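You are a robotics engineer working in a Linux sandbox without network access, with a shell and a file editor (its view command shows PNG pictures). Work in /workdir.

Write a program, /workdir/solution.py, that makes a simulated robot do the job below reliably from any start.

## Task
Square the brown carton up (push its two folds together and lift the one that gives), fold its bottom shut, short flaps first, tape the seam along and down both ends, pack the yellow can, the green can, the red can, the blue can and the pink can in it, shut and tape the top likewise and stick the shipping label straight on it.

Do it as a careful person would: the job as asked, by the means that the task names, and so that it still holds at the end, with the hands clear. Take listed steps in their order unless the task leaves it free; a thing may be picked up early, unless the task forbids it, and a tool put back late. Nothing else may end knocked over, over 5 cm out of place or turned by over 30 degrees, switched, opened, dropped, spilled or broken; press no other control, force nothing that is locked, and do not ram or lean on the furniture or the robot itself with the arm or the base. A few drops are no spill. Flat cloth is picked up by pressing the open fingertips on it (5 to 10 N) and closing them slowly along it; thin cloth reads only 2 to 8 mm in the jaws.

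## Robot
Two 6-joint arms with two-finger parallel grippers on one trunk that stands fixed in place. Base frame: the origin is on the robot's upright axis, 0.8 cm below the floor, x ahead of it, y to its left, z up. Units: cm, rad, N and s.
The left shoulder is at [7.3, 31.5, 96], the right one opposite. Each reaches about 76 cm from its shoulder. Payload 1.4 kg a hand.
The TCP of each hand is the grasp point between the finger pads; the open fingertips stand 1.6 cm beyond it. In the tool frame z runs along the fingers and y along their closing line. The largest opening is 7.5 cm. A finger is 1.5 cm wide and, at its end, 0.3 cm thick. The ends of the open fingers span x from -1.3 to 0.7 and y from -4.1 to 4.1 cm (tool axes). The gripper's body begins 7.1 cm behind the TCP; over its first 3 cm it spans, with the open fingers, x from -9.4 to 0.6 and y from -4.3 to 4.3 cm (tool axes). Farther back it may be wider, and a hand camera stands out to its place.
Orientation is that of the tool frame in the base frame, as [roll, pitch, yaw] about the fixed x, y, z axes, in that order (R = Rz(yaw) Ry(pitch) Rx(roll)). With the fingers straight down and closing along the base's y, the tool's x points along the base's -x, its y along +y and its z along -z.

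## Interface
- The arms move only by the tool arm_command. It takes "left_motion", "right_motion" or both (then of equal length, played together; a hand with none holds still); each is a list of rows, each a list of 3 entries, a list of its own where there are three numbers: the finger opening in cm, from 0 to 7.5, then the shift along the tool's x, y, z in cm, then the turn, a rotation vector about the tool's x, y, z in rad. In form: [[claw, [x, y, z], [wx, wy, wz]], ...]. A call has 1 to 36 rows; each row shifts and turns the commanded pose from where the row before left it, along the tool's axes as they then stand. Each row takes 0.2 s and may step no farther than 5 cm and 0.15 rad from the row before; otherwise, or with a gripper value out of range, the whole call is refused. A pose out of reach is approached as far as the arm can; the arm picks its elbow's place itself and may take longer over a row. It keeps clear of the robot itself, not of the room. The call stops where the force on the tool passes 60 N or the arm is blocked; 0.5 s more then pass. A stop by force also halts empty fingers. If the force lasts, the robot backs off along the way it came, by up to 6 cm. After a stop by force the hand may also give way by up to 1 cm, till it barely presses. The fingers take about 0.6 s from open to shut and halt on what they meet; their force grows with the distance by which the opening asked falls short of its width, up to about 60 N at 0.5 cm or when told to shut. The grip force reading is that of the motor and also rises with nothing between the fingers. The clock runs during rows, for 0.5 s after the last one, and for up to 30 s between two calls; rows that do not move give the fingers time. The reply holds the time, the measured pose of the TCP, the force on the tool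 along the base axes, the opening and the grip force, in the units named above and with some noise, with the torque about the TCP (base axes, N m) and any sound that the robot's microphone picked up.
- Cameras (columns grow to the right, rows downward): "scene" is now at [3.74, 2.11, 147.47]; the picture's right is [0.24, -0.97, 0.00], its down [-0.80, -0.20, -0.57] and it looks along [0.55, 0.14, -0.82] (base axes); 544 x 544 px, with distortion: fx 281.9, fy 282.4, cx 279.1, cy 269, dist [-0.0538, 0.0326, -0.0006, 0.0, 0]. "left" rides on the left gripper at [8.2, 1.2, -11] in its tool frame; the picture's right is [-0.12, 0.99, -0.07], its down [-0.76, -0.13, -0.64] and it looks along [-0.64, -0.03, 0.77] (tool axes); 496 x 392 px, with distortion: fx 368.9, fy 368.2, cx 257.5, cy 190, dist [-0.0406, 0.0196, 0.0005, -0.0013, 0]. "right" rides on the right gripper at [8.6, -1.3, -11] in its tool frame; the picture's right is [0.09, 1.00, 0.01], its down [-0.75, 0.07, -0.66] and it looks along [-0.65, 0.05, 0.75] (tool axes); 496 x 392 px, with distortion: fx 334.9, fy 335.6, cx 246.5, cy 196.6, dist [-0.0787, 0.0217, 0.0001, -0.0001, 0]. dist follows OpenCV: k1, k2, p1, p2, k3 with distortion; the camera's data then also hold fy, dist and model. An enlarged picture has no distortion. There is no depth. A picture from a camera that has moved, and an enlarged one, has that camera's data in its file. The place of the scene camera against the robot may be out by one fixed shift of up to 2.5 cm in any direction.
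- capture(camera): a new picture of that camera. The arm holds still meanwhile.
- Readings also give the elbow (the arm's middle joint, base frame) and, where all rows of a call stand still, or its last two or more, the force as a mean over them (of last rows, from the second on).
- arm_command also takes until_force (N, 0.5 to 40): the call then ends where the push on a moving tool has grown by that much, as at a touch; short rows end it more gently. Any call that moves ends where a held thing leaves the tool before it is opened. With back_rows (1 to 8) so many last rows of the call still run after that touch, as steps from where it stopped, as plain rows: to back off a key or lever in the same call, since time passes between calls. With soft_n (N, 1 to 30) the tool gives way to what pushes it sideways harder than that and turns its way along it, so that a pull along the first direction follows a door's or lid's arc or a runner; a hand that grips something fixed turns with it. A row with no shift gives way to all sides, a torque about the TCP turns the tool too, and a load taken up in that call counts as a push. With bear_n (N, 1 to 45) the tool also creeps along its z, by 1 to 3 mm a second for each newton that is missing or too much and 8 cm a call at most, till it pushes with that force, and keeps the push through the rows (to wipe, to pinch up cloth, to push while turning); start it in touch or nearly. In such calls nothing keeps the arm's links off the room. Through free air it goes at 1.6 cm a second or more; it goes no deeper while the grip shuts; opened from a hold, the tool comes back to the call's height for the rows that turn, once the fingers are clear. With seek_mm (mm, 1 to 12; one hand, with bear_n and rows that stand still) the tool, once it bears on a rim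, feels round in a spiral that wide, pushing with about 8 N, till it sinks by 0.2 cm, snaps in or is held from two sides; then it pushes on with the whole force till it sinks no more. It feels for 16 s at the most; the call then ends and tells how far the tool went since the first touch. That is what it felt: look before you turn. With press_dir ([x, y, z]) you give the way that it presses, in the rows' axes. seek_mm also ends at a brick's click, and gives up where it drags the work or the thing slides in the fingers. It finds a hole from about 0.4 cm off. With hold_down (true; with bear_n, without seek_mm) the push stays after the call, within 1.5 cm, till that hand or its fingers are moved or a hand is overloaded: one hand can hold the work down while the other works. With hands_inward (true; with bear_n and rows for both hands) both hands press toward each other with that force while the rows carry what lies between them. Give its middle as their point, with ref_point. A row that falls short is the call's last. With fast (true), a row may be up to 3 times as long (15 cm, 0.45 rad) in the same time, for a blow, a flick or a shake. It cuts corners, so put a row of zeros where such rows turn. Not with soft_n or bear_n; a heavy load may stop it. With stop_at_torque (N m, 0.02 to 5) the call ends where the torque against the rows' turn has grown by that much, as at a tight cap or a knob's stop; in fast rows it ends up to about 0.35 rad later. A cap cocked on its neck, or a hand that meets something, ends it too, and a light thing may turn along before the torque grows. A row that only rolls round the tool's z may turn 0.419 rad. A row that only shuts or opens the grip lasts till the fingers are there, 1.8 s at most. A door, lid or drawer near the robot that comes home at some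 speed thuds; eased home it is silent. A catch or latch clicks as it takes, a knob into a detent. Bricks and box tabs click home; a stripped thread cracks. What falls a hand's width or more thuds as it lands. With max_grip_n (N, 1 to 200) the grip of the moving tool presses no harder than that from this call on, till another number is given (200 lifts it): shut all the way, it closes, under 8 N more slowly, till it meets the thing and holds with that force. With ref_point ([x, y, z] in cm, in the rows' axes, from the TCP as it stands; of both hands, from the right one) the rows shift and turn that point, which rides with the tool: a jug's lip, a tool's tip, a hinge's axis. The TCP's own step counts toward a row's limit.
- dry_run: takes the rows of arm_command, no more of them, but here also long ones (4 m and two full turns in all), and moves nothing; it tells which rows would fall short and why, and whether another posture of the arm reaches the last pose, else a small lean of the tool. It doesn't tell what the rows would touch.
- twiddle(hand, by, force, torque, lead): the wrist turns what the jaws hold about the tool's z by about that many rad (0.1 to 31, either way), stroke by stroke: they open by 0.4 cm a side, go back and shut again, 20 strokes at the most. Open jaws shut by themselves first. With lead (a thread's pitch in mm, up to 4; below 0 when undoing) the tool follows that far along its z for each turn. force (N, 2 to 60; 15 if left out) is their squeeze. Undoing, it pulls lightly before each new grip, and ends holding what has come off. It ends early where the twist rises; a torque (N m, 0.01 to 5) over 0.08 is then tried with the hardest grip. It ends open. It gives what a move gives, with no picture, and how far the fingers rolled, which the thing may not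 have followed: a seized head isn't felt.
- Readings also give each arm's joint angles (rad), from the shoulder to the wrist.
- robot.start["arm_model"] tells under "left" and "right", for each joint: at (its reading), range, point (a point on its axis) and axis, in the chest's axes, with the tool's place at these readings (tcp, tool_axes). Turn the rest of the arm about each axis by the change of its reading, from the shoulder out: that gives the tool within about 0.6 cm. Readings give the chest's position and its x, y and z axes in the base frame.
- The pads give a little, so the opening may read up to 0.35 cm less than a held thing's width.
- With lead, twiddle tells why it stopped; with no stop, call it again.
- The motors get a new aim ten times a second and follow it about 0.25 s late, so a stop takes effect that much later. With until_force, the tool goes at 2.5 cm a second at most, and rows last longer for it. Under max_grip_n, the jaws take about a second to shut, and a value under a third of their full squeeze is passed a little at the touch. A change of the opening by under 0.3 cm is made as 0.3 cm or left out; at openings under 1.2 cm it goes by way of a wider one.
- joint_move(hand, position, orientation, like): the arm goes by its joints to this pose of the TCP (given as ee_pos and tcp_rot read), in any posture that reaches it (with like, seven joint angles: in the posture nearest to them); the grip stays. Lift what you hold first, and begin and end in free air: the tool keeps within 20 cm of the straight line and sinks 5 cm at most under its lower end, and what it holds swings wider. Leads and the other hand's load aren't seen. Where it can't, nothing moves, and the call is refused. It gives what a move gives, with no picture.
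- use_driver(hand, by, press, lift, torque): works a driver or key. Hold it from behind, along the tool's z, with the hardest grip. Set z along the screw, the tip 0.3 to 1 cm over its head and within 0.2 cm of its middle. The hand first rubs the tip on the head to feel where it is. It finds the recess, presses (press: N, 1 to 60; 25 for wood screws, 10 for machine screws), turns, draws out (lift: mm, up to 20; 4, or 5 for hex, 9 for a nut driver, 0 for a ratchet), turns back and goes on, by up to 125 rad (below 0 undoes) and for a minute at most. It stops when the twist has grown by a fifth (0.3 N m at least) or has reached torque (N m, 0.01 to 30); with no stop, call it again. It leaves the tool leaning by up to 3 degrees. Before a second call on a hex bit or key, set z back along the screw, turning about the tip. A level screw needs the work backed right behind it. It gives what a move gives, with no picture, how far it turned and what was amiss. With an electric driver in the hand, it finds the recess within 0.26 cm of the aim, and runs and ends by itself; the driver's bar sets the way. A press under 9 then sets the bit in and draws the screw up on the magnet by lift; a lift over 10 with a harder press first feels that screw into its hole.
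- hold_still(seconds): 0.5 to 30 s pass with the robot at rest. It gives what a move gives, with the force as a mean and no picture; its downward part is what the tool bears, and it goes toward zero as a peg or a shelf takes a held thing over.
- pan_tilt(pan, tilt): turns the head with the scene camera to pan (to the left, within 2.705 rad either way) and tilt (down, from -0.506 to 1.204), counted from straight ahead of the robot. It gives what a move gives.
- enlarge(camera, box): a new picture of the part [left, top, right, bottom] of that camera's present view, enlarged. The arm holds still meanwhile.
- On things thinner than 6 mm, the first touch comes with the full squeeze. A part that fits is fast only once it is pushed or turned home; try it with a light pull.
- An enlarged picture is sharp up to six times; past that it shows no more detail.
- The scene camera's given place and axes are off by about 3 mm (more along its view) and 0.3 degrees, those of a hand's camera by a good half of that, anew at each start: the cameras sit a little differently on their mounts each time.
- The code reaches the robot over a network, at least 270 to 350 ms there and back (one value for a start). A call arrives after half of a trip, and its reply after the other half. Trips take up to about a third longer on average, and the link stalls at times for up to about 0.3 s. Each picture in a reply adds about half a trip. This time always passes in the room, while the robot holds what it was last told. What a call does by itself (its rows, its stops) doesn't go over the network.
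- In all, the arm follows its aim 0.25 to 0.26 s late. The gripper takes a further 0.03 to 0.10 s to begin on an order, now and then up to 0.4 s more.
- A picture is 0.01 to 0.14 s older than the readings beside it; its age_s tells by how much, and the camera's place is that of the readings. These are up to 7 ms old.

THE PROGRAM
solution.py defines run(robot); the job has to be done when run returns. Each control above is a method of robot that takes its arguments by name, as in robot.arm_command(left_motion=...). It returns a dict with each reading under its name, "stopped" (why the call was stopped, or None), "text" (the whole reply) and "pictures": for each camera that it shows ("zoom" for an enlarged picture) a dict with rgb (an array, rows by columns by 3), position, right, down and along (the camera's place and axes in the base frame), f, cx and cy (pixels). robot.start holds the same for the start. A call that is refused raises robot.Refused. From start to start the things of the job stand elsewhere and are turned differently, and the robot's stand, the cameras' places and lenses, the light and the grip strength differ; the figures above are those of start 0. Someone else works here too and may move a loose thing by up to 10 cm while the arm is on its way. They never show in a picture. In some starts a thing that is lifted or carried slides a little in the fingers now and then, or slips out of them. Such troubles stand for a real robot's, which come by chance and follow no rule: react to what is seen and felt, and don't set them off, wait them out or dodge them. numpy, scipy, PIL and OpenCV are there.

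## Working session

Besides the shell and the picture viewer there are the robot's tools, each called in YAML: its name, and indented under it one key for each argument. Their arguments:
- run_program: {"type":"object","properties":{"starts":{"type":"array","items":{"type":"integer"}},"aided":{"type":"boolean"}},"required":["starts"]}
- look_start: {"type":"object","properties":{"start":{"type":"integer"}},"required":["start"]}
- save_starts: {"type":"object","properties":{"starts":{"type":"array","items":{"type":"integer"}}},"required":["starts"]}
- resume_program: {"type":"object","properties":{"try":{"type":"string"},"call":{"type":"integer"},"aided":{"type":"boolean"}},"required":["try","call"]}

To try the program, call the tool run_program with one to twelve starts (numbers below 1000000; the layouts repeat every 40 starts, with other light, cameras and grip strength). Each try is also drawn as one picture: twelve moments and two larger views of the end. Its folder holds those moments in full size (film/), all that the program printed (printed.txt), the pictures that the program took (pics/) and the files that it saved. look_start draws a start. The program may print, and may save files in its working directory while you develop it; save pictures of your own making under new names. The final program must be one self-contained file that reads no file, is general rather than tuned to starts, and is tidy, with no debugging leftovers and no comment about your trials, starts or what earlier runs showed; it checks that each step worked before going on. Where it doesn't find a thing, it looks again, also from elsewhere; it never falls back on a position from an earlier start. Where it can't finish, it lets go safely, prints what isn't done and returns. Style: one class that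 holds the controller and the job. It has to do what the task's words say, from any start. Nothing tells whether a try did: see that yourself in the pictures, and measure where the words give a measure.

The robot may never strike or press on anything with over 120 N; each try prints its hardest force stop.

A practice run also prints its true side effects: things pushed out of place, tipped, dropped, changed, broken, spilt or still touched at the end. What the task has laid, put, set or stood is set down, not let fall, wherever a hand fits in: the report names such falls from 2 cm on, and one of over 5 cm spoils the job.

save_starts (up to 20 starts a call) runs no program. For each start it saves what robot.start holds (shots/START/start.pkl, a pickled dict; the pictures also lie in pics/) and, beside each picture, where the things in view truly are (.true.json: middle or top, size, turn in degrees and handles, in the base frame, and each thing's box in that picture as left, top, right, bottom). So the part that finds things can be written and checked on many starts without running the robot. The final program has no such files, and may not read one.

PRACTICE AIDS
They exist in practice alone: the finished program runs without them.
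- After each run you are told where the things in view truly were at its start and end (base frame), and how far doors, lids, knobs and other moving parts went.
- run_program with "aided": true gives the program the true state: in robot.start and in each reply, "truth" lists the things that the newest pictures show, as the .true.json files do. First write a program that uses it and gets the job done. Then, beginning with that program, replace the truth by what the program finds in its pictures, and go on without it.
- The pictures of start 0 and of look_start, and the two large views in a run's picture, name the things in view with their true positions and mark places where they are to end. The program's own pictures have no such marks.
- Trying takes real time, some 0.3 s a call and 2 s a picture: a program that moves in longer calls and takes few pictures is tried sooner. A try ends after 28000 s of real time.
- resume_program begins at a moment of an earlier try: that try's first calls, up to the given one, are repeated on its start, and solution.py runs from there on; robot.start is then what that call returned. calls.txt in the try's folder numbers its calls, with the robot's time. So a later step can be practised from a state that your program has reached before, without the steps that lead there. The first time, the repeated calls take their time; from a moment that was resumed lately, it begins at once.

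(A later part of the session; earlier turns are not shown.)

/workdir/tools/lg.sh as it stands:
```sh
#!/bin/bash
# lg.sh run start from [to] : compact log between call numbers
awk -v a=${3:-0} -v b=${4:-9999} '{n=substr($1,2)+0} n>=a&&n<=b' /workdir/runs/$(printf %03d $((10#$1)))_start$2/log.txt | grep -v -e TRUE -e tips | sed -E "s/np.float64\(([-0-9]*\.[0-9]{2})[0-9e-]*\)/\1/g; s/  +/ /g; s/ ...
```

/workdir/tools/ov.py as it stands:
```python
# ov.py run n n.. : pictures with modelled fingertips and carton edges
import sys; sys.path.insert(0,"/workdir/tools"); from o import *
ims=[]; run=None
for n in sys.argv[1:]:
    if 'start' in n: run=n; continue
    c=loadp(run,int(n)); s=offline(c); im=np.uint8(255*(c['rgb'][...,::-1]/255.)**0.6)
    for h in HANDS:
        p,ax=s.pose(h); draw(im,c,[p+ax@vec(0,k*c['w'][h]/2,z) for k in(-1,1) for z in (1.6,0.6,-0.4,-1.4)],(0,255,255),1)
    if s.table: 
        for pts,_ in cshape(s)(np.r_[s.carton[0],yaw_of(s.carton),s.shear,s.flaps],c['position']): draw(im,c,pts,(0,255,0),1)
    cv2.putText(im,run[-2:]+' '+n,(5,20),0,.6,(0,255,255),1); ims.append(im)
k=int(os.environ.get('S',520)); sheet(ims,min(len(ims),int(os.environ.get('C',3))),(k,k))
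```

run_program:
  starts: [80,81,83,84,85,86,88,89,90,95]
  aided: true

```text
start 80: the program ran to its end; ended at 1178 s after 558 calls; force stops 0; side effects: none; picture: runs/087_start80/film.png
truly, at the start (base frame, cm): yellow can middle [70.8, 23.1, 78.9], turned -8.0 degrees; brown carton inside top [47.7, 11.4, 82.6], turned -113.0 degrees; green can middle [45.0, 26.4, 78.9], turned 112.0 degrees; red can middle [62.0, 33.3, 78.9], turned -85.0 degrees; blue can middle [42.2, 44.9, 78.9], turned -5.0 degrees; pink can middle [60.8, 46.1, 78.9], turned 63.0 degrees; shipping label middle [74.8, -23.0, 82.3], turned -119.0 degrees; brown carton back bottom flap middle [37.8, -0.7, 75.9], turned to 0.0 degrees (shut 90.0, open 0.0); brown carton back wall middle [46.5, -4.4, 75.9], turned to 178.0 degrees (shut 90.0, open 0.0); brown carton front bottom flap middle [43.7, 13.1, 74.9], turned to 0.0 degrees (shut 90.0, open 0.0); brown carton left bottom flap middle [45.2, 15.7, 75.6], turned to 0.0 degrees (shut 90.0, open 0.0); brown carton back top flap middle [55.1, -8.0, 75.9], turned to 0.0 degrees (shut 90.0, open 0.0); brown carton left wall middle [53.5, 12.2, 75.6], turned to 2.0 degrees (shut 90.0, open 0.0); brown carton front top flap middle [60.9, 5.8, 74.9], turned to 0.0 degrees (shut 90.0, open 0.0); brown carton left top flap middle [61.8, 8.7, 75.6], turned to 0.0 degrees (shut 90.0, open 0.0)
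truly, at the end (base frame, cm): brown carton middle [34.6, -3.3, 80.5], turned -179.0 degrees; yellow can middle [40.0, 2.9, 79.6], turned 16.0 degrees; green can middle [33.9, 1.4, 79.3], turned -59.0 degrees; red can middle [26.9, 0.8, 79.7], turned -39.0 degrees; blue can middle [35.5, 8.5, 79.5], turned 138.0 degrees; pink can middle [29.5, 8.1, 79.6], turned 125.0 degrees; shipping label middle [74.8, -23.0, 82.3], turned -119.0 degrees; red tape gun middle [45.9, -43.6, 77.7], turned -96.0 degrees; brown carton back top flap middle [33.8, 12.1, 89.9], turned to -1.2 degrees (shut 90.0, open 0.0)
truly, parts that move: brown carton back bottom flap turns from 90 (shut) to 0 (open) degrees: 0 at the start, -12.3 to 90.4 on the way, 90 at the end; brown carton back wall turns from 90 (shut) to 0 (open) degrees: 178 at the start, 45 to 178 on the way, 92.6 at the end; brown carton front bottom flap turns from 90 (shut) to 0 (open) degrees: 0 at the start, -22.9 to 90.4 on the way, 90 at the end; brown carton left bottom flap turns from 90 (shut) to 0 (open) degrees: 0 at the start, 0 to 162.5 on the way, 89.7 at the end; brown carton back top flap turns from 90 (shut) to 0 (open) degrees: 0 at the start, -13.2 to 1.4 on the way, -1.2 at the end; brown carton left wall turns from 90 (shut) to 0 (open) degrees: 2 at the start, 2 to 135 on the way, 87.4 at the end; brown carton front top flap turns from 90 (shut) to 0 (open) degrees: 0 at the start, -13.5 to 21.1 on the way, -1.5 at the end; brown carton left top flap turns from 90 (shut) to 0 (open) degrees: 0 at the start, -1.2 to 51.5 on the way, 25.2 at the end
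Trying again: the fold does not give.
Trying again: the right long flap does not fold.
Trying again: the far short flap does not fold.
Trying again: a move failed: out of reach.
Stopped: a move failed: out of reach. Not done: folding the top shut, taping the top, putting the tape gun back, sticking the label on.

start 81: the program ran to its end; ended at 450 s after 236 calls; force stops 0; side effects: none; picture: runs/087_start81/film.png
truly, at the start (base frame, cm): brown carton middle [36.1, 5.3, 74.5], turned -75.0 degrees; yellow can middle [44.6, 42.0, 78.8], turned 10.0 degrees; brown carton inside top [31.3, 4.0, 82.2], turned -75.0 degrees; green can middle [54.4, 36.8, 78.8], turned 45.0 degrees; red can middle [36.0, 34.3, 78.8], turned -176.0 degrees; blue can middle [57.5, 14.4, 78.8], turned 140.0 degrees; pink can middle [21.4, 27.6, 78.8], turned -117.0 degrees; shipping label middle [55.8, -27.5, 81.9], turned -105.0 degrees; red tape gun middle [34.7, -33.9, 77.3], turned -69.0 degrees; brown carton right bottom flap middle [32.0, -14.4, 74.8], turned to -0.0 degrees (shut 90.0, open 0.0); brown carton back bottom flap middle [30.9, -11.6, 75.5], turned to 0.0 degrees (shut 90.0, open 0.0); label feeder middle [58.3, -28.1, 78.1], turned -105.0 degrees; brown carton right wall middle [40.7, -12.1, 74.8], turned to 2.0 degrees (shut 90.0, open 0.0); brown carton back wall middle [39.9, -9.2, 75.5], turned to 178.0 degrees (shut 90.0, open 0.0); brown carton back top flap middle [49.0, -6.8, 75.5], turned to 0.0 degrees (shut 90.0, open 0.0)
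truly, at the end (base frame, cm): brown carton middle [41.5, 8.2, 74.5], turned -89.0 degrees; yellow can middle [43.2, 49.9, 78.8], turned -40.0 degrees; brown carton inside top [36.6, 8.2, 82.2], turned -89.0 degrees; green can middle [32.9, 45.8, 78.8], turned -15.0 degrees; red can middle [23.2, 41.9, 78.8], turned -176.0 degrees; blue can middle [33.0, 56.1, 78.8], turned 129.0 degrees; pink can middle [21.4, 27.6, 78.8], turned -117.0 degrees; shipping label middle [55.8, -27.5, 81.9], turned -105.0 degrees; red tape gun middle [34.6, -34.0, 77.3], turned -68.0 degrees
truly, parts that move: brown carton right bottom flap turns from 90 (shut) to 0 (open) degrees: -0 at the start, -0 to -0 on the way, -0 at the end; brown carton back bottom flap turns from 90 (shut) to 0 (open) degrees: 0 at the start, 0 to 0 on the way, 0 at the end; brown carton right wall turns from 90 (shut) to 0 (open) degrees: 2 at the start, 2 to 2 on the way, 2 at the end; brown carton back wall turns from 90 (shut) to 0 (open) degrees: 178 at the start, 178 to 178 on the way, 178 at the end; brown carton back top flap turns from 90 (shut) to 0 (open) degrees: 0 at the start, 0 to 0 on the way, 0 at the end; brown carton left top flap turns from 90 (shut) to 0 (open) degrees: 0 at the start, 0 to 0 on the way, 0 at the end; brown carton front top flap turns from 90 (shut) to 0 (open) degrees: 0 at the start, 0 to 0 on the way, 0 at the end; brown carton left wall turns from 90 (shut) to 0 (open) degrees: 2 at the start, 2 to 2 on the way, 2 at the end
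Trying again: the fold does not give.
Trying again: a hand does not get down to its fold.
Trying again: a hand does not get down to its fold.
Trying again: a hand does not get down to its fold.
Stopped: a hand does not get down to its fold. Not done: squaring the carton up, folding its bottom shut, taping the bottom, turning the carton over, packing the cans, folding the top shut, taping the top, putting the tape gun back, sticking the label on.

start 83: the program ran to its end; ended at 538 s after 267 calls; force stops 0; side effects: none; picture: runs/087_start83/film.png
truly, at the start (base frame, cm): brown carton middle [39.9, 15.5, 74.3], turned -94.0 degrees; yellow can middle [30.1, 47.1, 78.6], turned 27.0 degrees; brown carton inside top [34.9, 15.8, 82.0], turned -94.0 degrees; green can middle [57.2, 35.0, 78.6], turned -155.0 degrees; red can middle [44.7, 58.0, 78.6], turned 126.0 degrees; blue can middle [54.5, 47.5, 78.6], turned -72.0 degrees; pink can middle [40.9, 37.7, 78.6], turned -18.0 degrees; shipping label middle [64.4, -17.0, 81.6], turned -91.0 degrees; red tape gun middle [46.1, -28.9, 77.0], turned -121.0 degrees; brown carton right top flap middle [47.7, -3.1, 74.6], turned to -0.0 degrees (shut 90.0, open 0.0); label feeder middle [67.0, -17.0, 77.9], turned -91.0 degrees; brown carton back wall middle [38.9, 0.5, 75.2], turned to 178.0 degrees (shut 90.0, open 0.0); brown carton back top flap middle [48.3, -0.1, 75.2], turned to 0.0 degrees (shut 90.0, open 0.0); brown carton back bottom flap middle [29.6, 1.1, 75.2], turned to 0.0 degrees (shut 90.0, open 0.0)
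truly, at the end (base frame, cm): brown carton middle [41.0, 3.9, 87.3], turned -45.0 degrees; yellow can middle [30.1, 47.1, 78.6], turned 27.0 degrees; green can middle [42.7, 48.7, 78.6], turned 165.0 degrees; red can middle [44.7, 58.0, 78.6], turned 126.0 degrees; blue can middle [54.5, 47.5, 78.6], turned -72.0 degrees; pink can middle [40.9, 37.7, 78.6], turned -18.0 degrees; shipping label middle [64.4, -17.0, 81.6], turned -91.0 degrees; red tape gun middle [46.1, -28.9, 77.0], turned -121.0 degrees; brown carton left wall middle [39.1, 16.7, 87.3], turned to 87.4 degrees (shut 90.0, open 0.0); brown carton left bottom flap middle [41.7, 13.8, 92.6], turned to 88.2 degrees (shut 90.0, open 0.0); brown carton left top flap middle [39.1, 16.7, 78.3], turned to -0.9 degrees (shut 90.0, open 0.0)
truly, parts that move: brown carton right top flap turns from 90 (shut) to 0 (open) degrees: -0 at the start, -0 to 1.2 on the way, 1.2 at the end; brown carton back wall turns from 90 (shut) to 0 (open) degrees: 178 at the start, 45 to 178 on the way, 92.6 at the end; brown carton back top flap turns from 90 (shut) to 0 (open) degrees: 0 at the start, 0 to 2.6 on the way, 1.2 at the end; brown carton back bottom flap turns from 90 (shut) to 0 (open) degrees: 0 at the start, -11.6 to 18.4 on the way, -0.6 at the end; brown carton left bottom flap turns from 90 (shut) to 0 (open) degrees: 0 at the start, -0.5 to 158.4 on the way, 88.2 at the end; brown carton left top flap turns from 90 (shut) to 0 (open) degrees: 0 at the start, -1 to 0 on the way, -0.9 at the end; brown carton front top flap turns from 90 (shut) to 0 (open) degrees: 0 at the start, -0.6 to 1.7 on the way, -0.1 at the end; brown carton left wall turns from 90 (shut) to 0 (open) degrees: 2 at the start, 2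 to 135 on the way, 87.4 at the end
Trying again: the right long flap does not fold.
Trying again: the right arm does not reach.
Stopped: the right arm does not reach. Not done: folding its bottom shut, taping the bottom, turning the carton over, packing the cans, folding the top shut, taping the top, putting the tape gun back, sticking the label on.

start 84: the program ran to its end; ended at 446 s after 234 calls; force stops 0; side effects: none; picture: runs/087_start84/film.png
truly, at the start (base frame, cm): brown carton middle [44.4, 3.4, 73.3], turned -74.0 degrees; yellow can middle [65.2, 25.2, 77.4], turned 109.0 degrees; brown carton inside top [39.7, 2.0, 81.0], turned -74.0 degrees; green can middle [46.4, 25.7, 77.4], turned -167.0 degrees; red can middle [43.1, 51.0, 77.4], turned -74.0 degrees; blue can middle [43.5, 36.7, 77.4], turned 105.0 degrees; pink can middle [65.1, 2.0, 77.4], turned -148.0 degrees; shipping label middle [59.0, -32.7, 80.7], turned -112.0 degrees; red tape gun middle [36.8, -39.0, 76.1], turned -72.0 degrees; brown carton left bottom flap middle [35.0, 3.7, 74.0], turned to 0.0 degrees (shut 90.0, open 0.0); brown carton left wall middle [43.6, 6.3, 74.0], turned to 2.0 degrees (shut 90.0, open 0.0); brown carton right bottom flap middle [40.9, -16.4, 73.6], turned to -0.0 degrees (shut 90.0, open 0.0); brown carton front bottom flap middle [35.4, 0.7, 73.3], turned to 0.0 degrees (shut 90.0, open 0.0); brown carton back bottom flap middle [39.6, -13.6, 74.2], turned to 0.0 degrees (shut 90.0, open 0.0); brown carton left top flap middle [52.2, 8.8, 74.0], turned to 0.0 degrees (shut 90.0, open 0.0); label feeder middle [61.4, -33.7, 76.9], turned -112.0 degrees
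truly, at the end (base frame, cm): brown carton middle [40.1, 3.3, 73.3], turned -92.0 degrees; yellow can middle [65.2, 25.2, 77.4], turned 109.0 degrees; brown carton inside top [35.2, 3.4, 81.0], turned -92.0 degrees; green can middle [35.6, 32.3, 77.4], turned 123.0 degrees; red can middle [43.1, 51.0, 77.4], turned -74.0 degrees; blue can middle [43.5, 36.7, 77.4], turned 105.0 degrees; pink can middle [65.1, 2.0, 77.4], turned -148.0 degrees; shipping label middle [59.0, -32.7, 80.7], turned -112.0 degrees; red tape gun middle [36.8, -39.0, 76.1], turned -72.0 degrees; label feeder middle [61.4, -33.7, 76.9], turned -112.0 degrees
truly, parts that move: brown carton left bottom flap turns from 90 (shut) to 0 (open) degrees: 0 at the start, -0.4 to 0.1 on the way, 0.1 at the end; brown carton left wall turns from 90 (shut) to 0 (open) degrees: 2 at the start, 2 to 9.8 on the way, 2 at the end; brown carton right bottom flap turns from 90 (shut) to 0 (open) degrees: -0 at the start, -0 to -0 on the way, -0 at the end; brown carton front bottom flap turns from 90 (shut) to 0 (open) degrees: 0 at the start, 0 to 0.4 on the way, 0.3 at the end; brown carton back bottom flap turns from 90 (shut) to 0 (open) degrees: 0 at the start, 0 to 0.2 on the way, 0.2 at the end; brown carton left top flap turns from 90 (shut) to 0 (open) degrees: 0 at the start, 0 to 0.2 on the way, 0.2 at the end; brown carton back wall turns from 90 (shut) to 0 (open) degrees: 178 at the start, 170.2 to 178 on the way, 178 at the end; brown carton front top flap turns from 90 (shut) to 0 (open) degrees: 0 at the start, 0 to 0.1 on the way, 0.1 at the end
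Trying again: a move failed: stopped in row 15 (right hand): the arm was blocked (hand on something outside); the commanded pose is now the measured one.
Trying again: the fold does not give.
Trying again: the fold does not give.
Trying again: the fold does not give.
Stopped: the fold does not give. Not done: squaring the carton up, folding its bottom shut, taping the bottom, turning the carton over, packing the cans, folding the top shut, taping the top, putting the tape gun back, sticking the label on.

start 85: the program ran to its end; ended at 589 s after 294 calls; force stops 0; side effects: none; picture: runs/087_start85/film.png
truly, at the start (base frame, cm): brown carton middle [37.8, 4.3, 73.3], turned -36.0 degrees; yellow can middle [59.3, 34.1, 77.7], turned -52.0 degrees; brown carton inside top [34.9, 0.3, 81.0], turned -36.0 degrees; green can middle [55.3, 25.5, 77.7], turned 121.0 degrees; red can middle [58.0, 10.5, 77.7], turned 145.0 degrees; blue can middle [32.6, 46.6, 77.7], turned -113.0 degrees; pink can middle [41.3, 21.9, 77.7], turned -26.0 degrees; shipping label middle [50.1, -35.6, 80.6], turned -124.0 degrees; red tape gun middle [31.1, -38.6, 76.0], turned -80.0 degrees; label feeder middle [52.2, -37.0, 76.9], turned -124.0 degrees; brown carton left top flap middle [40.7, 13.4, 73.9], turned to 0.0 degrees (shut 90.0, open 0.0); brown carton front top flap middle [43.4, 11.9, 73.3], turned to 0.0 degrees (shut 90.0, open 0.0); brown carton left wall middle [35.4, 6.1, 73.9], turned to 2.0 degrees (shut 90.0, open 0.0); brown carton back bottom flap middle [44.4, -12.1, 74.2], turned to 0.0 degrees (shut 90.0, open 0.0); brown carton left bottom flap middle [30.1, -1.1, 73.9], turned to 0.0 degrees (shut 90.0, open 0.0); brown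 carton right bottom flap middle [47.0, -13.6, 73.5], turned to -0.0 degrees (shut 90.0, open 0.0)
truly, at the end (base frame, cm): brown carton middle [29.2, -23.5, 86.3], turned -25.0 degrees; yellow can middle [59.3, 34.1, 77.7], turned -52.0 degrees; brown carton inside top [32.4, -16.5, 91.2], turned -25.0 degrees; green can middle [47.6, 38.1, 77.7], turned 41.0 degrees; red can middle [27.4, 32.1, 77.7], turned 94.0 degrees; blue can middle [32.6, 46.6, 77.7], turned -113.0 degrees; pink can middle [37.5, 34.1, 77.7], turned -46.0 degrees; shipping label middle [50.1, -35.6, 80.6], turned -124.0 degrees; red tape gun middle [31.1, -38.7, 76.0], turned -80.0 degrees; brown carton front bottom flap middle [30.4, -21.0, 94.5], turned to 46.3 degrees (shut 90.0, open 0.0); brown carton right bottom flap middle [39.0, -19.4, 91.4], turned to 89.6 degrees (shut 90.0, open 0.0); brown carton right wall middle [42.4, -21.1, 86.2], turned to 88.0 degrees (shut 90.0, open 0.0); label feeder middle [52.2, -37.0, 76.9], turned -124.0 degrees; brown carton left bottom flap middle [26.4, -13.9, 91.5], turned to 88.4 degrees (shut 90.0, open 0.0); brown carton right top flap middle [42.3, -21.1, 77.2], turned to 1.1 degrees (shut 90.0, open 0.0); brown carton left wall middle [23.0, -12.1, 86.2], turned to 88.0 degrees (shut 90.0, open 0.0)
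truly, parts that move: brown carton left top flap turns from 90 (shut) to 0 (open) degrees: 0 at the start, -0.9 to 0 on the way, -0.9 at the end; brown carton front top flap turns from 90 (shut) to 0 (open) degrees: 0 at the start, -1 to 1.3 on the way, 1.2 at the end; brown carton left wall turns from 90 (shut) to 0 (open) degrees: 2 at the start, 2 to 135 on the way, 88 at the end; brown carton back bottom flap turns from 90 (shut) to 0 (open) degrees: 0 at the start, -40.2 to 18.5 on the way, -29.6 at the end; brown carton left bottom flap turns from 90 (shut) to 0 (open) degrees: 0 at the start, -0.2 to 160.1 on the way, 88.4 at the end; brown carton right bottom flap turns from 90 (shut) to 0 (open) degrees: -0 at the start, -7.2 to 162.5 on the way, 89.6 at the end; brown carton front bottom flap turns from 90 (shut) to 0 (open) degrees: 0 at the start, -12.3 to 90.2 on the way, 46.3 at the end; brown carton back top flap turns from 90 (shut) to 0 (open) degrees: 0 at the start, -21.6 to 3.9 on the way, -6.7 at the end
Trying again: the right long flap does not fold.
Trying again: a short flap does not fold.
Stopped: a short flap does not go down. Not done: folding its bottom shut, taping the bottom, turning the carton over, packing the cans, folding the top shut, taping the top, putting the tape gun back, sticking the label on.

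start 86: the program ran to its end; ended at 1033 s after 496 calls; force stops 0; side effects: none; picture: runs/087_start86/film.png
truly, at the start (base frame, cm): brown carton middle [41.2, 3.6, 74.5], turned -91.0 degrees; yellow can middle [44.5, 34.1, 79.1], turned -139.0 degrees; brown carton inside top [36.2, 3.7, 82.2], turned -91.0 degrees; green can middle [62.3, 2.8, 79.1], turned 131.0 degrees; red can middle [65.9, 26.8, 79.1], turned -118.0 degrees; blue can middle [65.2, 15.8, 79.1], turned -171.0 degrees; pink can middle [29.1, 25.1, 79.1], turned -180.0 degrees; shipping label middle [57.9, -34.4, 81.9], turned -82.0 degrees; red tape gun middle [34.1, -36.6, 77.2], turned -83.0 degrees; brown carton left bottom flap middle [32.3, 6.8, 75.2], turned to 0.0 degrees (shut 90.0, open 0.0); brown carton left wall middle [41.3, 6.6, 75.2], turned to 2.0 degrees (shut 90.0, open 0.0); brown carton front bottom flap middle [31.8, 3.8, 74.5], turned to 0.0 degrees (shut 90.0, open 0.0); brown carton left top flap middle [50.3, 6.4, 75.2], turned to 0.0 degrees (shut 90.0, open 0.0); brown carton front top flap middle [50.6, 3.4, 74.5], turned to 0.0 degrees (shut 90.0, open 0.0); brown carton right bottom flap middle [31.8, -14.2, 74.8], turned to -0.0 degrees (shut 90.0, open 0.0); brown carton right wall middle [40.8, -14.4, 74.8], turned to 2.0 degrees (shut 90.0, open 0.0)
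truly, at the end (base frame, cm): brown carton middle [40.2, -0.8, 80.1], turned -177.0 degrees; yellow can middle [45.5, 4.4, 79.8], turned -131.0 degrees; green can middle [39.1, 3.7, 79.4], turned 157.0 degrees; red can middle [32.4, 3.2, 79.8], turned 79.0 degrees; blue can middle [42.8, 11.0, 79.8], turned 152.0 degrees; pink can middle [34.9, 10.4, 79.8], turned 22.0 degrees; shipping label middle [57.9, -34.4, 81.9], turned -82.0 degrees; brown carton left top flap middle [48.9, 7.3, 88.9], turned to 19.6 degrees (shut 90.0, open 0.0); brown carton right top flap middle [32.0, 6.6, 87.4], turned to 55.9 degrees (shut 90.0, open 0.0); brown carton front top flap middle [40.2, -0.9, 89.5], turned to -1.2 degrees (shut 90.0, open 0.0); brown carton back top flap middle [38.8, 14.7, 89.5], turned to -1.9 degrees (shut 90.0, open 0.0); brown carton left wall middle [50.2, 7.4, 80.1], turned to 87.4 degrees (shut 90.0, open 0.0); brown carton right wall middle [28.8, 6.4, 80.1], turned to 87.4 degrees (shut 90.0, open 0.0); brown carton back wall middle [38.8, 14.5, 80.1], turned to 92.6 degrees (shut 90.0, open 0.0); brown carton left bottom flap middle [46.4, 7.1, 74.9], turned to 89.7 degrees (shut 90.0, open 0.0); brown carton right bottom flap middle [32.6, 6.7, 74.9], turned to 89.7 degrees (shut 90.0, open 0.0)
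truly, parts that move: brown carton left bottom flap turns from 90 (shut) to 0 (open) degrees: 0 at the start, -0.6 to 160.6 on the way, 89.7 at the end; brown carton left wall turns from 90 (shut) to 0 (open) degrees: 2 at the start, 2 to 135 on the way, 87.4 at the end; brown carton front bottom flap turns from 90 (shut) to 0 (open) degrees: 0 at the start, -13.5 to 90.3 on the way, 90 at the end; brown carton left top flap turns from 90 (shut) to 0 (open) degrees: 0 at the start, -0.7 to 24 on the way, 19.6 at the end; brown carton front top flap turns from 90 (shut) to 0 (open) degrees: 0 at the start, -14.3 to 5.4 on the way, -1.2 at the end; brown carton right bottom flap turns from 90 (shut) to 0 (open) degrees: -0 at the start, -7.3 to 159.7 on the way, 89.7 at the end; brown carton right wall turns from 90 (shut) to 0 (open) degrees: 2 at the start, 2 to 135 on the way, 87.4 at the end; brown carton back bottom flap turns from 90 (shut) to 0 (open) degrees: 0 at the start, -12.6 to 90.3 on the way, 90 at the end
Trying again: the fold does not give.
Trying again: the fold does not give.
Trying again: the right long flap does not fold.
Trying again: a move failed: out of reach.
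Stopped: a move failed: out of reach. Not done: folding the top shut, taping the top, putting the tape gun back, sticking the label on.

start 88: the program ran to its end; ended at 626 s after 298 calls; force stops 0; side effects: none; picture: runs/087_start88/film.png
truly, at the start (base frame, cm): brown carton middle [39.5, 9.0, 75.0], turned -89.0 degrees; yellow can middle [56.9, 37.2, 79.2], turned 178.0 degrees; brown carton inside top [34.6, 9.0, 82.6], turned -89.0 degrees; green can middle [24.0, 31.6, 79.2], turned 72.0 degrees; red can middle [33.2, 29.1, 79.2], turned 147.0 degrees; blue can middle [55.2, 23.3, 79.2], turned 28.0 degrees; pink can middle [34.8, 39.0, 79.2], turned 38.0 degrees; brown carton back bottom flap middle [30.4, -6.1, 75.9], turned to 0.0 degrees (shut 90.0, open 0.0); brown carton front bottom flap middle [30.1, 8.9, 75.0], turned to 0.0 degrees (shut 90.0, open 0.0); brown carton back wall middle [39.8, -6.0, 75.9], turned to 178.0 degrees (shut 90.0, open 0.0); brown carton left bottom flap middle [30.5, 11.9, 75.6], turned to 0.0 degrees (shut 90.0, open 0.0); brown carton left wall middle [39.5, 12.0, 75.6], turned to 2.0 degrees (shut 90.0, open 0.0); brown carton back top flap middle [49.2, -5.8, 75.9], turned to 0.0 degrees (shut 90.0, open 0.0); brown carton front top flap middle [48.9, 9.2, 75.0], turned to 0.0 degrees (shut 90.0, open 0.0); brown carton left top flap middle [48.5, 12.2, 75.6], turned to 0.0 degrees (shut 90.0, open 0.0); red tape gun middle [34.5, -33.8, 77.7], turned -88.0 degrees
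truly, at the end (base frame, cm): brown carton middle [32.7, 0.8, 87.9], turned -89.0 degrees; yellow can middle [47.3, 42.6, 79.2], turned 138.0 degrees; brown carton inside top [40.4, 1.0, 92.9], turned -89.0 degrees; green can middle [24.0, 31.6, 79.2], turned 72.0 degrees; red can middle [27.6, 48.2, 79.2], turned 157.0 degrees; blue can middle [39.5, 50.1, 79.2], turned -13.0 degrees; pink can middle [27.8, 39.9, 79.2], turned 8.0 degrees; shipping label middle [52.3, -36.3, 82.3], turned -89.0 degrees; red tape gun middle [34.4, -33.8, 77.7], turned -88.0 degrees; label feeder middle [54.9, -36.2, 78.5], turned -89.0 degrees
truly, parts that move: brown carton back bottom flap turns from 90 (shut) to 0 (open) degrees: 0 at the start, -14.3 to 18.2 on the way, -1.7 at the end; brown carton front bottom flap turns from 90 (shut) to 0 (open) degrees: 0 at the start, -15.2 to 0.1 on the way, -3.7 at the end; brown carton back wall turns from 90 (shut) to 0 (open) degrees: 178 at the start, 45 to 178 on the way, 94.7 at the end; brown carton left bottom flap turns from 90 (shut) to 0 (open) degrees: 0 at the start, -0.8 to 81.3 on the way, 45.7 at the end; brown carton left wall turns from 90 (shut) to 0 (open) degrees: 2 at the start, 2 to 135 on the way, 85.3 at the end; brown carton back top flap turns from 90 (shut) to 0 (open) degrees: 0 at the start, 0 to 6.9 on the way, 6.9 at the end; brown carton front top flap turns from 90 (shut) to 0 (open) degrees: 0 at the start, -0.5 to 1.5 on the way, 0.7 at the end; brown carton left top flap turns from 90 (shut) to 0 (open) degrees: 0 at the start, 0 to 1.9 on the way, 0.8 at the end
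Trying again: the fold does not give.
Trying again: a short flap does not fold.
Trying again: a short flap does not go down.
Stopped: a short flap does not fold. Not done: folding its bottom shut, taping the bottom, turning the carton over, packing the cans, folding the top shut, taping the top, putting the tape gun back, sticking the label on.

start 89: the program ran to its end; ended at 1053 s after 493 calls; force stops 0; side effects: order label is still touched; picture: runs/087_start89/film.png
truly, at the start (base frame, cm): brown carton middle [40.6, 2.2, 73.5], turned -66.0 degrees; yellow can middle [50.9, 34.1, 77.8], turned -13.0 degrees; brown carton inside top [36.1, 0.2, 81.2], turned -66.0 degrees; green can middle [60.2, 37.1, 77.8], turned 149.0 degrees; red can middle [46.6, 18.8, 77.8], turned 171.0 degrees; blue can middle [63.8, 11.6, 77.8], turned -129.0 degrees; pink can middle [43.0, 37.8, 77.8], turned 167.0 degrees; shipping label middle [54.3, -33.4, 80.8], turned -92.0 degrees; red tape gun middle [38.8, -35.9, 76.2], turned -70.0 degrees; brown carton right bottom flap middle [39.6, -17.9, 73.8], turned to -0.0 degrees (shut 90.0, open 0.0); brown carton left wall middle [39.4, 5.0, 74.2], turned to 2.0 degrees (shut 90.0, open 0.0); label feeder middle [56.9, -33.5, 77.1], turned -92.0 degrees; brown carton back bottom flap middle [38.0, -15.3, 74.4], turned to 0.0 degrees (shut 90.0, open 0.0); brown carton left top flap middle [47.7, 8.6, 74.2], turned to 0.0 degrees (shut 90.0, open 0.0); brown carton left bottom flap middle [31.2, 1.4, 74.2], turned to 0.0 degrees (shut 90.0, open 0.0); brown carton front top flap middle [49.2, 6.0, 73.5], turned to 0.0 degrees (shut 90.0, open 0.0)
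truly, at the end (base frame, cm): brown carton middle [39.1, -4.7, 79.1], turned 166.0 degrees; yellow can middle [46.1, -1.7, 78.6], turned -125.0 degrees; brown carton inside top [41.0, 2.8, 74.1], turned 166.0 degrees; green can middle [39.2, -0.3, 78.2], turned 158.0 degrees; red can middle [32.5, 1.2, 78.6], turned 14.0 degrees; pink can middle [36.9, 7.4, 78.6], turned 54.0 degrees; shipping label middle [33.4, -49.3, 97.3], turned 137.0 degrees; red tape gun middle [38.7, -36.2, 76.2], turned -71.0 degrees; label feeder middle [56.9, -33.5, 77.1], turned -92.0 degrees
truly, parts that move: brown carton right bottom flap turns from 90 (shut) to 0 (open) degrees: -0 at the start, -6.5 to 161.1 on the way, 89.7 at the end; brown carton left wall turns from 90 (shut) to 0 (open) degrees: 2 at the start, 2 to 135 on the way, 87.4 at the end; brown carton back bottom flap turns from 90 (shut) to 0 (open) degrees: 0 at the start, -13 to 90.4 on the way, 90 at the end; brown carton left top flap turns from 90 (shut) to 0 (open) degrees: 0 at the start, -0.9 to 97.4 on the way, 89.8 at the end; brown carton left bottom flap turns from 90 (shut) to 0 (open) degrees: 0 at the start, -0.3 to 162.8 on the way, 89.7 at the end; brown carton front top flap turns from 90 (shut) to 0 (open) degrees: 0 at the start, -13.5 to 90.3 on the way, 90.1 at the end; brown carton back wall turns from 90 (shut) to 0 (open) degrees: 178 at the start, 45 to 178 on the way, 92.6 at the end; brown carton back top flap turns from 90 (shut) to 0 (open) degrees: 0 at the start, -13 to 90.3 on the way, 89 at the end
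Stopped: the right arm does not reach. Not done: sticking the label on.

start 90: the program ran to its end; ended at 364 s after 224 calls; force stops 0; side effects: none; picture: runs/087_start90/film.png
truly, at the start (base frame, cm): brown carton middle [35.3, 6.3, 74.7], turned -106.0 degrees; yellow can middle [48.3, 29.4, 78.7], turned -94.0 degrees; brown carton inside top [30.5, 7.7, 82.4], turned -106.0 degrees; green can middle [35.8, 22.8, 78.7], turned -119.0 degrees; red can middle [61.5, 20.9, 78.7], turned 72.0 degrees; blue can middle [52.0, 38.3, 78.7], turned 172.0 degrees; pink can middle [39.4, 46.6, 78.7], turned 101.0 degrees; brown carton back bottom flap middle [22.0, -5.5, 75.6], turned to 0.0 degrees (shut 90.0, open 0.0); brown carton back wall middle [31.0, -8.1, 75.6], turned to 178.0 degrees (shut 90.0, open 0.0); brown carton front bottom flap middle [26.3, 8.9, 74.7], turned to 0.0 degrees (shut 90.0, open 0.0); brown carton left bottom flap middle [27.5, 11.7, 75.4], turned to 0.0 degrees (shut 90.0, open 0.0); brown carton left wall middle [36.1, 9.1, 75.4], turned to 2.0 degrees (shut 90.0, open 0.0); brown carton back top flap middle [40.0, -10.8, 75.6], turned to 0.0 degrees (shut 90.0, open 0.0); brown carton front top flap middle [44.3, 3.6, 74.7], turned to 0.0 degrees (shut 90.0, open 0.0); brown carton left top flap middle [44.7, 6.6, 75.4], turned to 0.0 degrees (shut 90.0, open 0.0); red tape gun middle [28.9, -35.2, 77.4], turned -87.0 degrees
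truly, at the end (base frame, cm): brown carton middle [35.3, 6.2, 74.7], turned -106.0 degrees; yellow can middle [32.3, 36.8, 78.7], turned 178.0 degrees; brown carton inside top [30.5, 7.6, 82.4], turned -106.0 degrees; green can middle [33.9, 31.3, 77.3], turned -61.0 degrees; red can middle [61.5, 20.9, 78.7], turned 72.0 degrees; blue can middle [52.0, 38.3, 78.7], turned 172.0 degrees; pink can middle [39.4, 46.6, 78.7], turned 101.0 degrees; shipping label middle [45.6, -38.4, 82.0], turned -56.0 degrees; red tape gun middle [28.9, -35.2, 77.4], turned -87.0 degrees; label feeder middle [47.8, -37.0, 78.3], turned -56.0 degrees
truly, parts that move: brown carton back bottom flap turns from 90 (shut) to 0 (open) degrees: 0 at the start, 0 to 0 on the way, 0 at the end; brown carton back wall turns from 90 (shut) to 0 (open) degrees: 178 at the start, 178 to 178 on the way, 178 at the end; brown carton front bottom flap turns from 90 (shut) to 0 (open) degrees: 0 at the start, 0 to 0 on the way, 0 at the end; brown carton left bottom flap turns from 90 (shut) to 0 (open) degrees: 0 at the start, 0 to 0 on the way, 0 at the end; brown carton left wall turns from 90 (shut) to 0 (open) degrees: 2 at the start, 2 to 2 on the way, 2 at the end; brown carton back top flap turns from 90 (shut) to 0 (open) degrees: 0 at the start, 0 to 0 on the way, 0 at the end; brown carton front top flap turns from 90 (shut) to 0 (open) degrees: 0 at the start, 0 to 0 on the way, 0 at the end; brown carton left top flap turns from 90 (shut) to 0 (open) degrees: 0 at the start, 0 to 0 on the way, 0 at the end
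Trying again: the green can slipped out of the hand.
Trying again: the green can could not be gripped.
Trying again: the green can could not be gripped.
Trying again: the green can could not be gripped.
Stopped: the green can could not be gripped. Not done: squaring the carton up, folding its bottom shut, taping the bottom, turning the carton over, packing the cans, folding the top shut, taping the top, putting the tape gun back, sticking the label on.

start 95: the program ran to its end; ended at 254 s after 144 calls; force stops 0; side effects: none; picture: runs/087_start95/film.png
truly, at the start (base frame, cm): brown carton middle [40.0, -1.0, 74.8], turned -80.0 degrees; yellow can middle [64.1, 26.9, 78.9], turned 140.0 degrees; brown carton inside top [35.1, -1.9, 82.5], turned -80.0 degrees; green can middle [34.7, 19.1, 78.9], turned 94.0 degrees; red can middle [68.6, 0.0, 78.9], turned -40.0 degrees; blue can middle [55.4, 17.2, 78.9], turned -127.0 degrees; pink can middle [64.1, 14.2, 78.9], turned 118.0 degrees; shipping label middle [67.0, -41.3, 82.2], turned -83.0 degrees; brown carton front bottom flap middle [30.7, -2.7, 74.8], turned to 0.0 degrees (shut 90.0, open 0.0); brown carton left bottom flap middle [30.6, 0.4, 75.5], turned to 0.0 degrees (shut 90.0, open 0.0); brown carton back bottom flap middle [33.4, -17.4, 75.7], turned to 0.0 degrees (shut 90.0, open 0.0); brown carton left wall middle [39.4, 2.0, 75.5], turned to 2.0 degrees (shut 90.0, open 0.0); brown carton back wall middle [42.7, -15.7, 75.7], turned to 178.0 degrees (shut 90.0, open 0.0); brown carton left top flap middle [48.3, 3.6, 75.5], turned to 0.0 degrees (shut 90.0, open 0.0); brown carton front top flap middle [49.2, 0.7, 74.8], turned to 0.0 degrees (shut 90.0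, open 0.0); brown carton back top flap middle [51.9, -14.0, 75.7], turned to 0.0 degrees (shut 90.0, open 0.0)
truly, at the end (base frame, cm): brown carton middle [40.4, 1.4, 74.8], turned -76.0 degrees; yellow can middle [64.1, 26.9, 78.9], turned 140.0 degrees; brown carton inside top [35.6, 0.2, 82.5], turned -76.0 degrees; green can middle [30.9, 36.2, 78.9], turned 104.0 degrees; red can middle [68.6, 0.0, 78.9], turned -40.0 degrees; blue can middle [48.9, 34.7, 78.9], turned -157.0 degrees; pink can middle [64.1, 14.2, 78.9], turned 118.0 degrees; shipping label middle [67.0, -41.3, 82.2], turned -83.0 degrees; red tape gun middle [51.9, -41.2, 77.5], turned -66.0 degrees
truly, parts that move: brown carton front bottom flap turns from 90 (shut) to 0 (open) degrees: 0 at the start, 0 to 0.5 on the way, 0.5 at the end; brown carton left bottom flap turns from 90 (shut) to 0 (open) degrees: 0 at the start, -1 to 0 on the way, -1 at the end; brown carton back bottom flap turns from 90 (shut) to 0 (open) degrees: 0 at the start, 0 to 0.4 on the way, 0.4 at the end; brown carton left wall turns from 90 (shut) to 0 (open) degrees: 2 at the start, 2 to 4.2 on the way, 2 at the end; brown carton back wall turns from 90 (shut) to 0 (open) degrees: 178 at the start, 175.8 to 178 on the way, 178 at the end; brown carton left top flap turns from 90 (shut) to 0 (open) degrees: 0 at the start, -0.9 to 0 on the way, -0.8 at the end; brown carton front top flap turns from 90 (shut) to 0 (open) degrees: 0 at the start, 0 to 0.6 on the way, 0.6 at the end; brown carton back top flap turns from 90 (shut) to 0 (open) degrees: 0 at the start, 0 to 0.5 on the way, 0.5 at the end
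Trying again: a move failed: stopped in row 15 (right hand): the arm was blocked (hand on something outside); the commanded pose is now the measured one.
Stopped: a move failed: out of reach. Not done: squaring the carton up, folding its bottom shut, taping the bottom, turning the carton over, packing the cans, folding the top shut, taping the top, putting the tape gun back, sticking the label on.
```

```bash
cd /workdir; for s in 80 81 83 84 85 86 88 89 95; do echo == $s; W=140 tools/lg.sh 087 $s | grep -B1 -A4 "get down to its fold \[" | grep -v "^--\|CP\|place" | sed 's/expect a hand does not get down to its fold/down/; s/ 0 0 0 0\]/]/' | head -19; done
```

```text
== 80
[122] see carton [40.6 8 74.4 -97 2] 0.98 T lw2
[123] down [-0.1 0.3 0.7] [-0.3 0 0.7]
[123] level 74.4 0.44 0.89
[125] seated | l [41.7 18.5 75] lag [-0.1 0.2 -0.2] F [-0 -0 0] w 0.0 | r [37.7 -16.6 76.4] lag [-0.1 -0.2 0.1] F [1 2 -2] w 1.5
[127] lifted | l [39.4 12.6 77.7] lag [-2.4 -5.7 2.6] F [1 3 -2] w 0.0 | r [37.3 -11.2 83.2] lag [-0.6 4.3 2.5] F [1 -3 -2] w 1.5
[128] see carton [40.1 6.5 75 -96 1] 0.95 T lw2
[146] see carton [40.2 7.5 75 -97 2] 0.97 T lw2
[147] down [-0.2 0.2 0.2] [-0.2 -0.3 0.1]
[147] level 74.96 -0.1 0.34
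[149] seated | l [41.4 17.9 75.1] lag [-0.1 0.3 -0.1] F [0 -1 -0] w 0.0 | r [36.9 -17.2 76.4] lag [-0.2 -0.3 -0.2] F [0 2 -1] w 1.5
[151] lifted | l [41.1 17.3 75.2] lag [-0.5 -0.3 0] F [-2 -15 -2] w 0.0 | r [37.7 -16.1 81] lag [0.6 -0.1 0.1] F [1 17 -3] w 1.57
[152] see carton [40.2 7.5 75 -95 18] 0.97 T lw20
== 81
[148] see carton [40.8 16.4 74.1 -92 2] 0.98 T lw2
[149] down [-0.2 -0.1 0.7] [-0.3 -0.2 0.7]
[149] level 74.11 0.44 0.89
[151] seated | l [41 26.6 74.7] lag [-0.1 -0.1 -0.2] F [0 1 1] w 0.0 | r [40.3 -8.2 76.6] lag [0.4 -0 0.4] F [0 1 -1] w 1.52
[153] lifted | l [39.2 20.4 77.1] lag [-1.9 -6.2 2.3] F [0 4 -2] w 0.0 | r [39.5 -2.4 83.6] lag [-0.4 5 3] F [1 -1 -3] w 1.52
[154] see carton [40.4 13.8 74.7 -91 2] 0.95 T lw2
[172] see carton [41.7 8.6 74.7 -88 2] 0.97 T lw2
[173] down [-0.4 0.2 0.1] [-0.2 0.4 4.5]
[174] TROUBLE a hand does not get down to its fold
[180] see carton [41.7 8.6 74.7 -88 2] 0.97 T 
[191] see carton [41.8 8.6 74.7 -89 2] 0.97 T lw2
[192] down [-0.5 0.1 0.1] [0 0.2 4.4]
[193] TROUBLE a hand does not get down to its fold
[199] see carton [41.8 8.5 74.7 -89 2] 0.97 T 
[210] see carton [41.9 8.5 74.7 -89 2] 0.97 T lw2
[211] down [-0.2 -0.1 0.1] [-0.1 0.4 4.4]
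[212] TROUBLE a hand does not get down to its fold
[218] see carton [41.9 8.5 74.7 -89 2] 0.97 T 
[229] see carton [41.9 8.5 74.7 -89 2] 0.97 T lw2
== 83
[123] see carton [40.5 9.1 73.8 -103 2] 0.98 T lw2
[124] down [-0 0.1 0.7] [-0.4 -0 0.8]
[124] level 73.79 0.43 1.05
[126] seated | l [42.8 19.3 74.4] lag [-0.1 0.2 -0.3] F [0 -0 0] w 0.0 | r [34.6 -15.2 75.9] lag [-0.3 -0.3 -0.1] F [0 2 -1] w 1.52
[128] lifted | l [42.9 19 74.4] lag [0 -0.1 -0.2] F [-4 -16 -2] w 0.0 | r [34.9 -14.1 80.1] lag [-0.2 -0.1 -0.2] F [4 16 -2] w 1.59
[129] see carton [40.7 9.3 74.4 -103 17] 0.97 T lw18
== 84
[129] see carton [40.3 3.7 73.7 -89 2] 0.97 T lw2
[130] down [-0.4 0.2 0] [-0.2 -0.1 -0]
[130] level 73.66 -0.29 0.19
[132] seated | l [39.9 14.2 73.5] lag [-0.3 0.2 -0.3] F [0 -1 -0] w 0.0 | r [40.6 -21.2 74.9] lag [-0 -0.4 -0.2] F [0 1 -0] w 1.52
[133] STOP stopped in row 15 (right hand): the arm was blocked (hand on something outside); the commanded pose is now the measured one
[133] TROUBLE a move failed: stopped in row 15 (right hand): the arm was blocked (hand on something outside); the commanded pose is now the 
[150] see carton [40.3 4.7 73.5 -91 2] 0.97 T lw2
[151] down [-0.2 -0.5 0.2] [-0.9 0.9 0.3]
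[151] level 73.51 -0.12 0.5
[153] seated | l [40.3 14.1 74.1] lag [-0.1 -0.8 0.3] F [-1 2 -1] w 0.0 | r [39.5 -18.7 75.4] lag [-0.5 1.2 1] F [-0 -2 -3] w 1.48
[155] lifted | l [38.8 9.1 77.1] lag [-1.6 -5.9 3.3] F [-1 6 -6] w 0.0 | r [38.1 -13.2 82.9] lag [-1.9 5.9 4.1] F [0 -4 -8] w 1.48
[156] see carton [40.4 2.8 73.6 -91 2] 0.95 T lw2
[174] see carton [40.4 4.4 73.6 -91 2] 0.97 T lw2
[175] down [-0.1 -0.6 0.1] [-0.6 0.9 0.2]
[175] level 73.59 -0.23 0.39
[177] seated | l [40.6 13.9 74.1] lag [-0.1 -0.8 0.2] F [-1 2 -1] w 0.0 | r [39.3 -18.9 75.6] lag [-0.6 1.2 1.1] F [-0 -2 -3] w 1.48
[179] lifted | l [39 8.8 77] lag [-1.7 -6 3.3] F [-0 5 -6] w 0.0 | r [38.2 -13.4 83] lag [-1.7 5.9 4.1] F [0 -4 -8] w 1.48
[180] see carton [40.4 2.4 73.6 -91 2] 0.95 T lw2
[198] see carton [40.2 4.6 73.6 -91 2] 0.97 T lw2
== 85
[140] see carton [40.4 4.1 73.2 -95 2] 0.98 T lw2
[141] down [-0.3 0.1 0.3] [-0.5 0 0.2]
[141] level 73.25 -0.04 0.4
[143] seated | l [41.3 14.6 73.4] lag [-0.1 0.3 -0.2] F [-0 -1 -0] w 0.0 | r [38 -20.7 74.6] lag [-0.1 -0.4 -0.3] F [-0 2 -1] w 1.51
[145] lifted | l [41.2 14.3 73.5] lag [-0.2 -0.1 -0] F [-2 -16 -3] w 0.0 | r [38.1 -19.5 79.3] lag [-0 0 0] F [1 16 -2] w 1.59
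[146] see carton [40.4 4.2 73.3 -96 20] 0.97 T lw20
== 86
[131] see carton [43.2 4.3 74.1 -100 2] 0.98 T lw2
[132] down [-0.1 0.2 0.6] [-0.3 0 0.8]
[132] level 74.06 0.33 1.04
[134] seated | l [44.9 14.7 74.7] lag [-0 0.3 -0.2] F [-0 -1 -1] w 0.0 | r [38.9 -20.1 76] lag [-0.1 -0.2 0] F [0 1 -1] w 1.51
[136] lifted | l [42.4 8.9 77] lag [-2.5 -5.6 2.2] F [1 1 -1] w 0.0 | r [38.6 -14.7 82.5] lag [-0.5 4.3 2.1] F [1 -2 -0] w 1.5
[137] see carton [40.8 -2.7 74.6 -98 2] 0.94 T lw2
[172] see carton [45.7 17 74.6 -90 2] 0.97 T lw2
[173] down [-0.1 0.1 0.2] [-0.5 -0.2 0.2]
[173] level 74.65 -0.14 0.46
[175] seated | l [45.7 27.6 74.8] lag [0.1 0.2 -0.2] F [0 -1 -0] w 0.0 | r [45.3 -7.8 76.3] lag [-0.3 -0.3 -0.1] F [0 1 -1] w 1.5
[177] lifted | l [44.1 20.8 77.1] lag [-1.6 -6.5 2.3] F [1 3 -3] w 0.0 | r [43.8 -0.9 83.4] lag [-1.9 5.8 2.6] F [2 -2 -3] w 1.5
[178] see carton [45.6 14.1 74.7 -90 3] 0.93 T lw2
[196] see carton [44.3 7.3 74.7 -95 2] 0.97 T lw2
[197] down [-0.1 0.3 0.1] [-0.3 -0.2 0.2]
[197] level 74.71 -0.24 0.41
[199] seated | l [45.2 17.8 74.8] lag [0 0.2 -0.2] F [0 -1 -0] w 0.0 | r [42.1 -17.5 76.2] lag [-0.2 -0.4 -0.1] F [-0 2 -1] w 1.51
[201] lifted | l [45 17.3 74.8] lag [-0.2 -0.3 -0.1] F [-1 -16 -2] w 0.0 | r [42.2 -16.2 80.9] lag [-0.2 0.2 0.2] F [1 16 -2] w 1.58
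[202] see carton [44.4 7.4 74.7 -95 20] 0.96 T lw20
== 88
[159] see carton [40.3 8.8 74.3 -93 2] 0.98 T lw2
[160] down [-0.2 0.1 0.8] [-0.3 -0 0.8]
[160] level 74.29 0.48 1.07
[162] seated | l [40.8 19.4 75] lag [-0.1 0.3 -0.2] F [-0 -2 -1] w 0.0 | r [39 -16.1 76.5] lag [-0 -0.3 0] F [-0 2 -2] w 1.51
[164] lifted | l [38.9 13.8 77.8] lag [-2 -5.3 2.6] F [1 3 -2] w 0.0 | r [38 -9.9 83.3] lag [-1.1 5 2.5] F [1 -3 -3] w 1.5
[165] see carton [39.7 5.4 75 -92 1] 0.95 T lw2
[191] see carton [42 12.8 75 -98 2] 0.97 T lw2
[192] down [-0.1 0.2 0.2] [-0.4 -0.1 0.2]
[192] level 74.97 -0.08 0.41
[194] seated | l [43.3 23.4 75.1] lag [-0.1 0.4 -0.2] F [-0 -1 0] w 0.0 | r [38.6 -11.8 76.6] lag [-0.1 -0.3 -0] F [0 1 -1] w 1.51
[196] lifted | l [43.2 22.9 75] lag [-0.2 -0.1 -0.2] F [-2 -16 -2] w 0.0 | r [38.5 -10.7 80.9] lag [-0.2 0 -0.1] F [3 17 -2] w 1.6
[197] see carton [42 13.1 75 -98 18] 0.97 T lw18
== 89
[137] see carton [42.4 12.6 72.8 -83 2] 0.98 T lw2
[138] down [-0.6 0 0.6] [-0.4 -0.2 0.7]
[138] level 72.81 0.34 0.93
[140] seated | l [40.9 22.9 73.5] lag [-0.2 0.2 -0.1] F [-0 -1 -1] w 0.0 | r [45.4 -12.1 74.9] lag [-0 -0.3 -0.1] F [-0 1 -1] w 1.52
[142] lifted | l [40.8 22.5 73.5] lag [-0.3 -0.3 -0] F [2 -16 -3] w 0.0 | r [45.2 -10.8 79.3] lag [-0.2 0.2 -0.1] F [-2 16 -3] w 1.58
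[143] see carton [42.2 12.5 73.3 -82 18] 0.97 T lw19
== 95
[130] see carton [40.5 3.2 74.5 -77 2] 0.98 T lw2
[131] down [-0.4 0.1 0.5] [-0 -0.3 0.4]
[131] level 74.45 0.21 0.68
[133] seated | l [38.2 13.4 75] lag [0 0.2 -0.1] F [0 -1 0] w 0.0 | r [46.1 -21.1 76.1] lag [0 -0.4 -0.3] F [-0 1 -0] w 1.5
[134] STOP stopped in row 15 (right hand): the arm was blocked (hand on something outside); the commanded pose is now the measured one
[134] TROUBLE a move failed: stopped in row 15 (right hand): the arm was blocked (hand on something outside); the commanded pose is now the 
```

```bash
cd /workdir && rm -f /tmp/m.jpg; python3 tools/ov.py 087_start80 128 152 087_start86 178 087_start88 165 087_start84 156 087_start81 174
```

```text
(no output)
```

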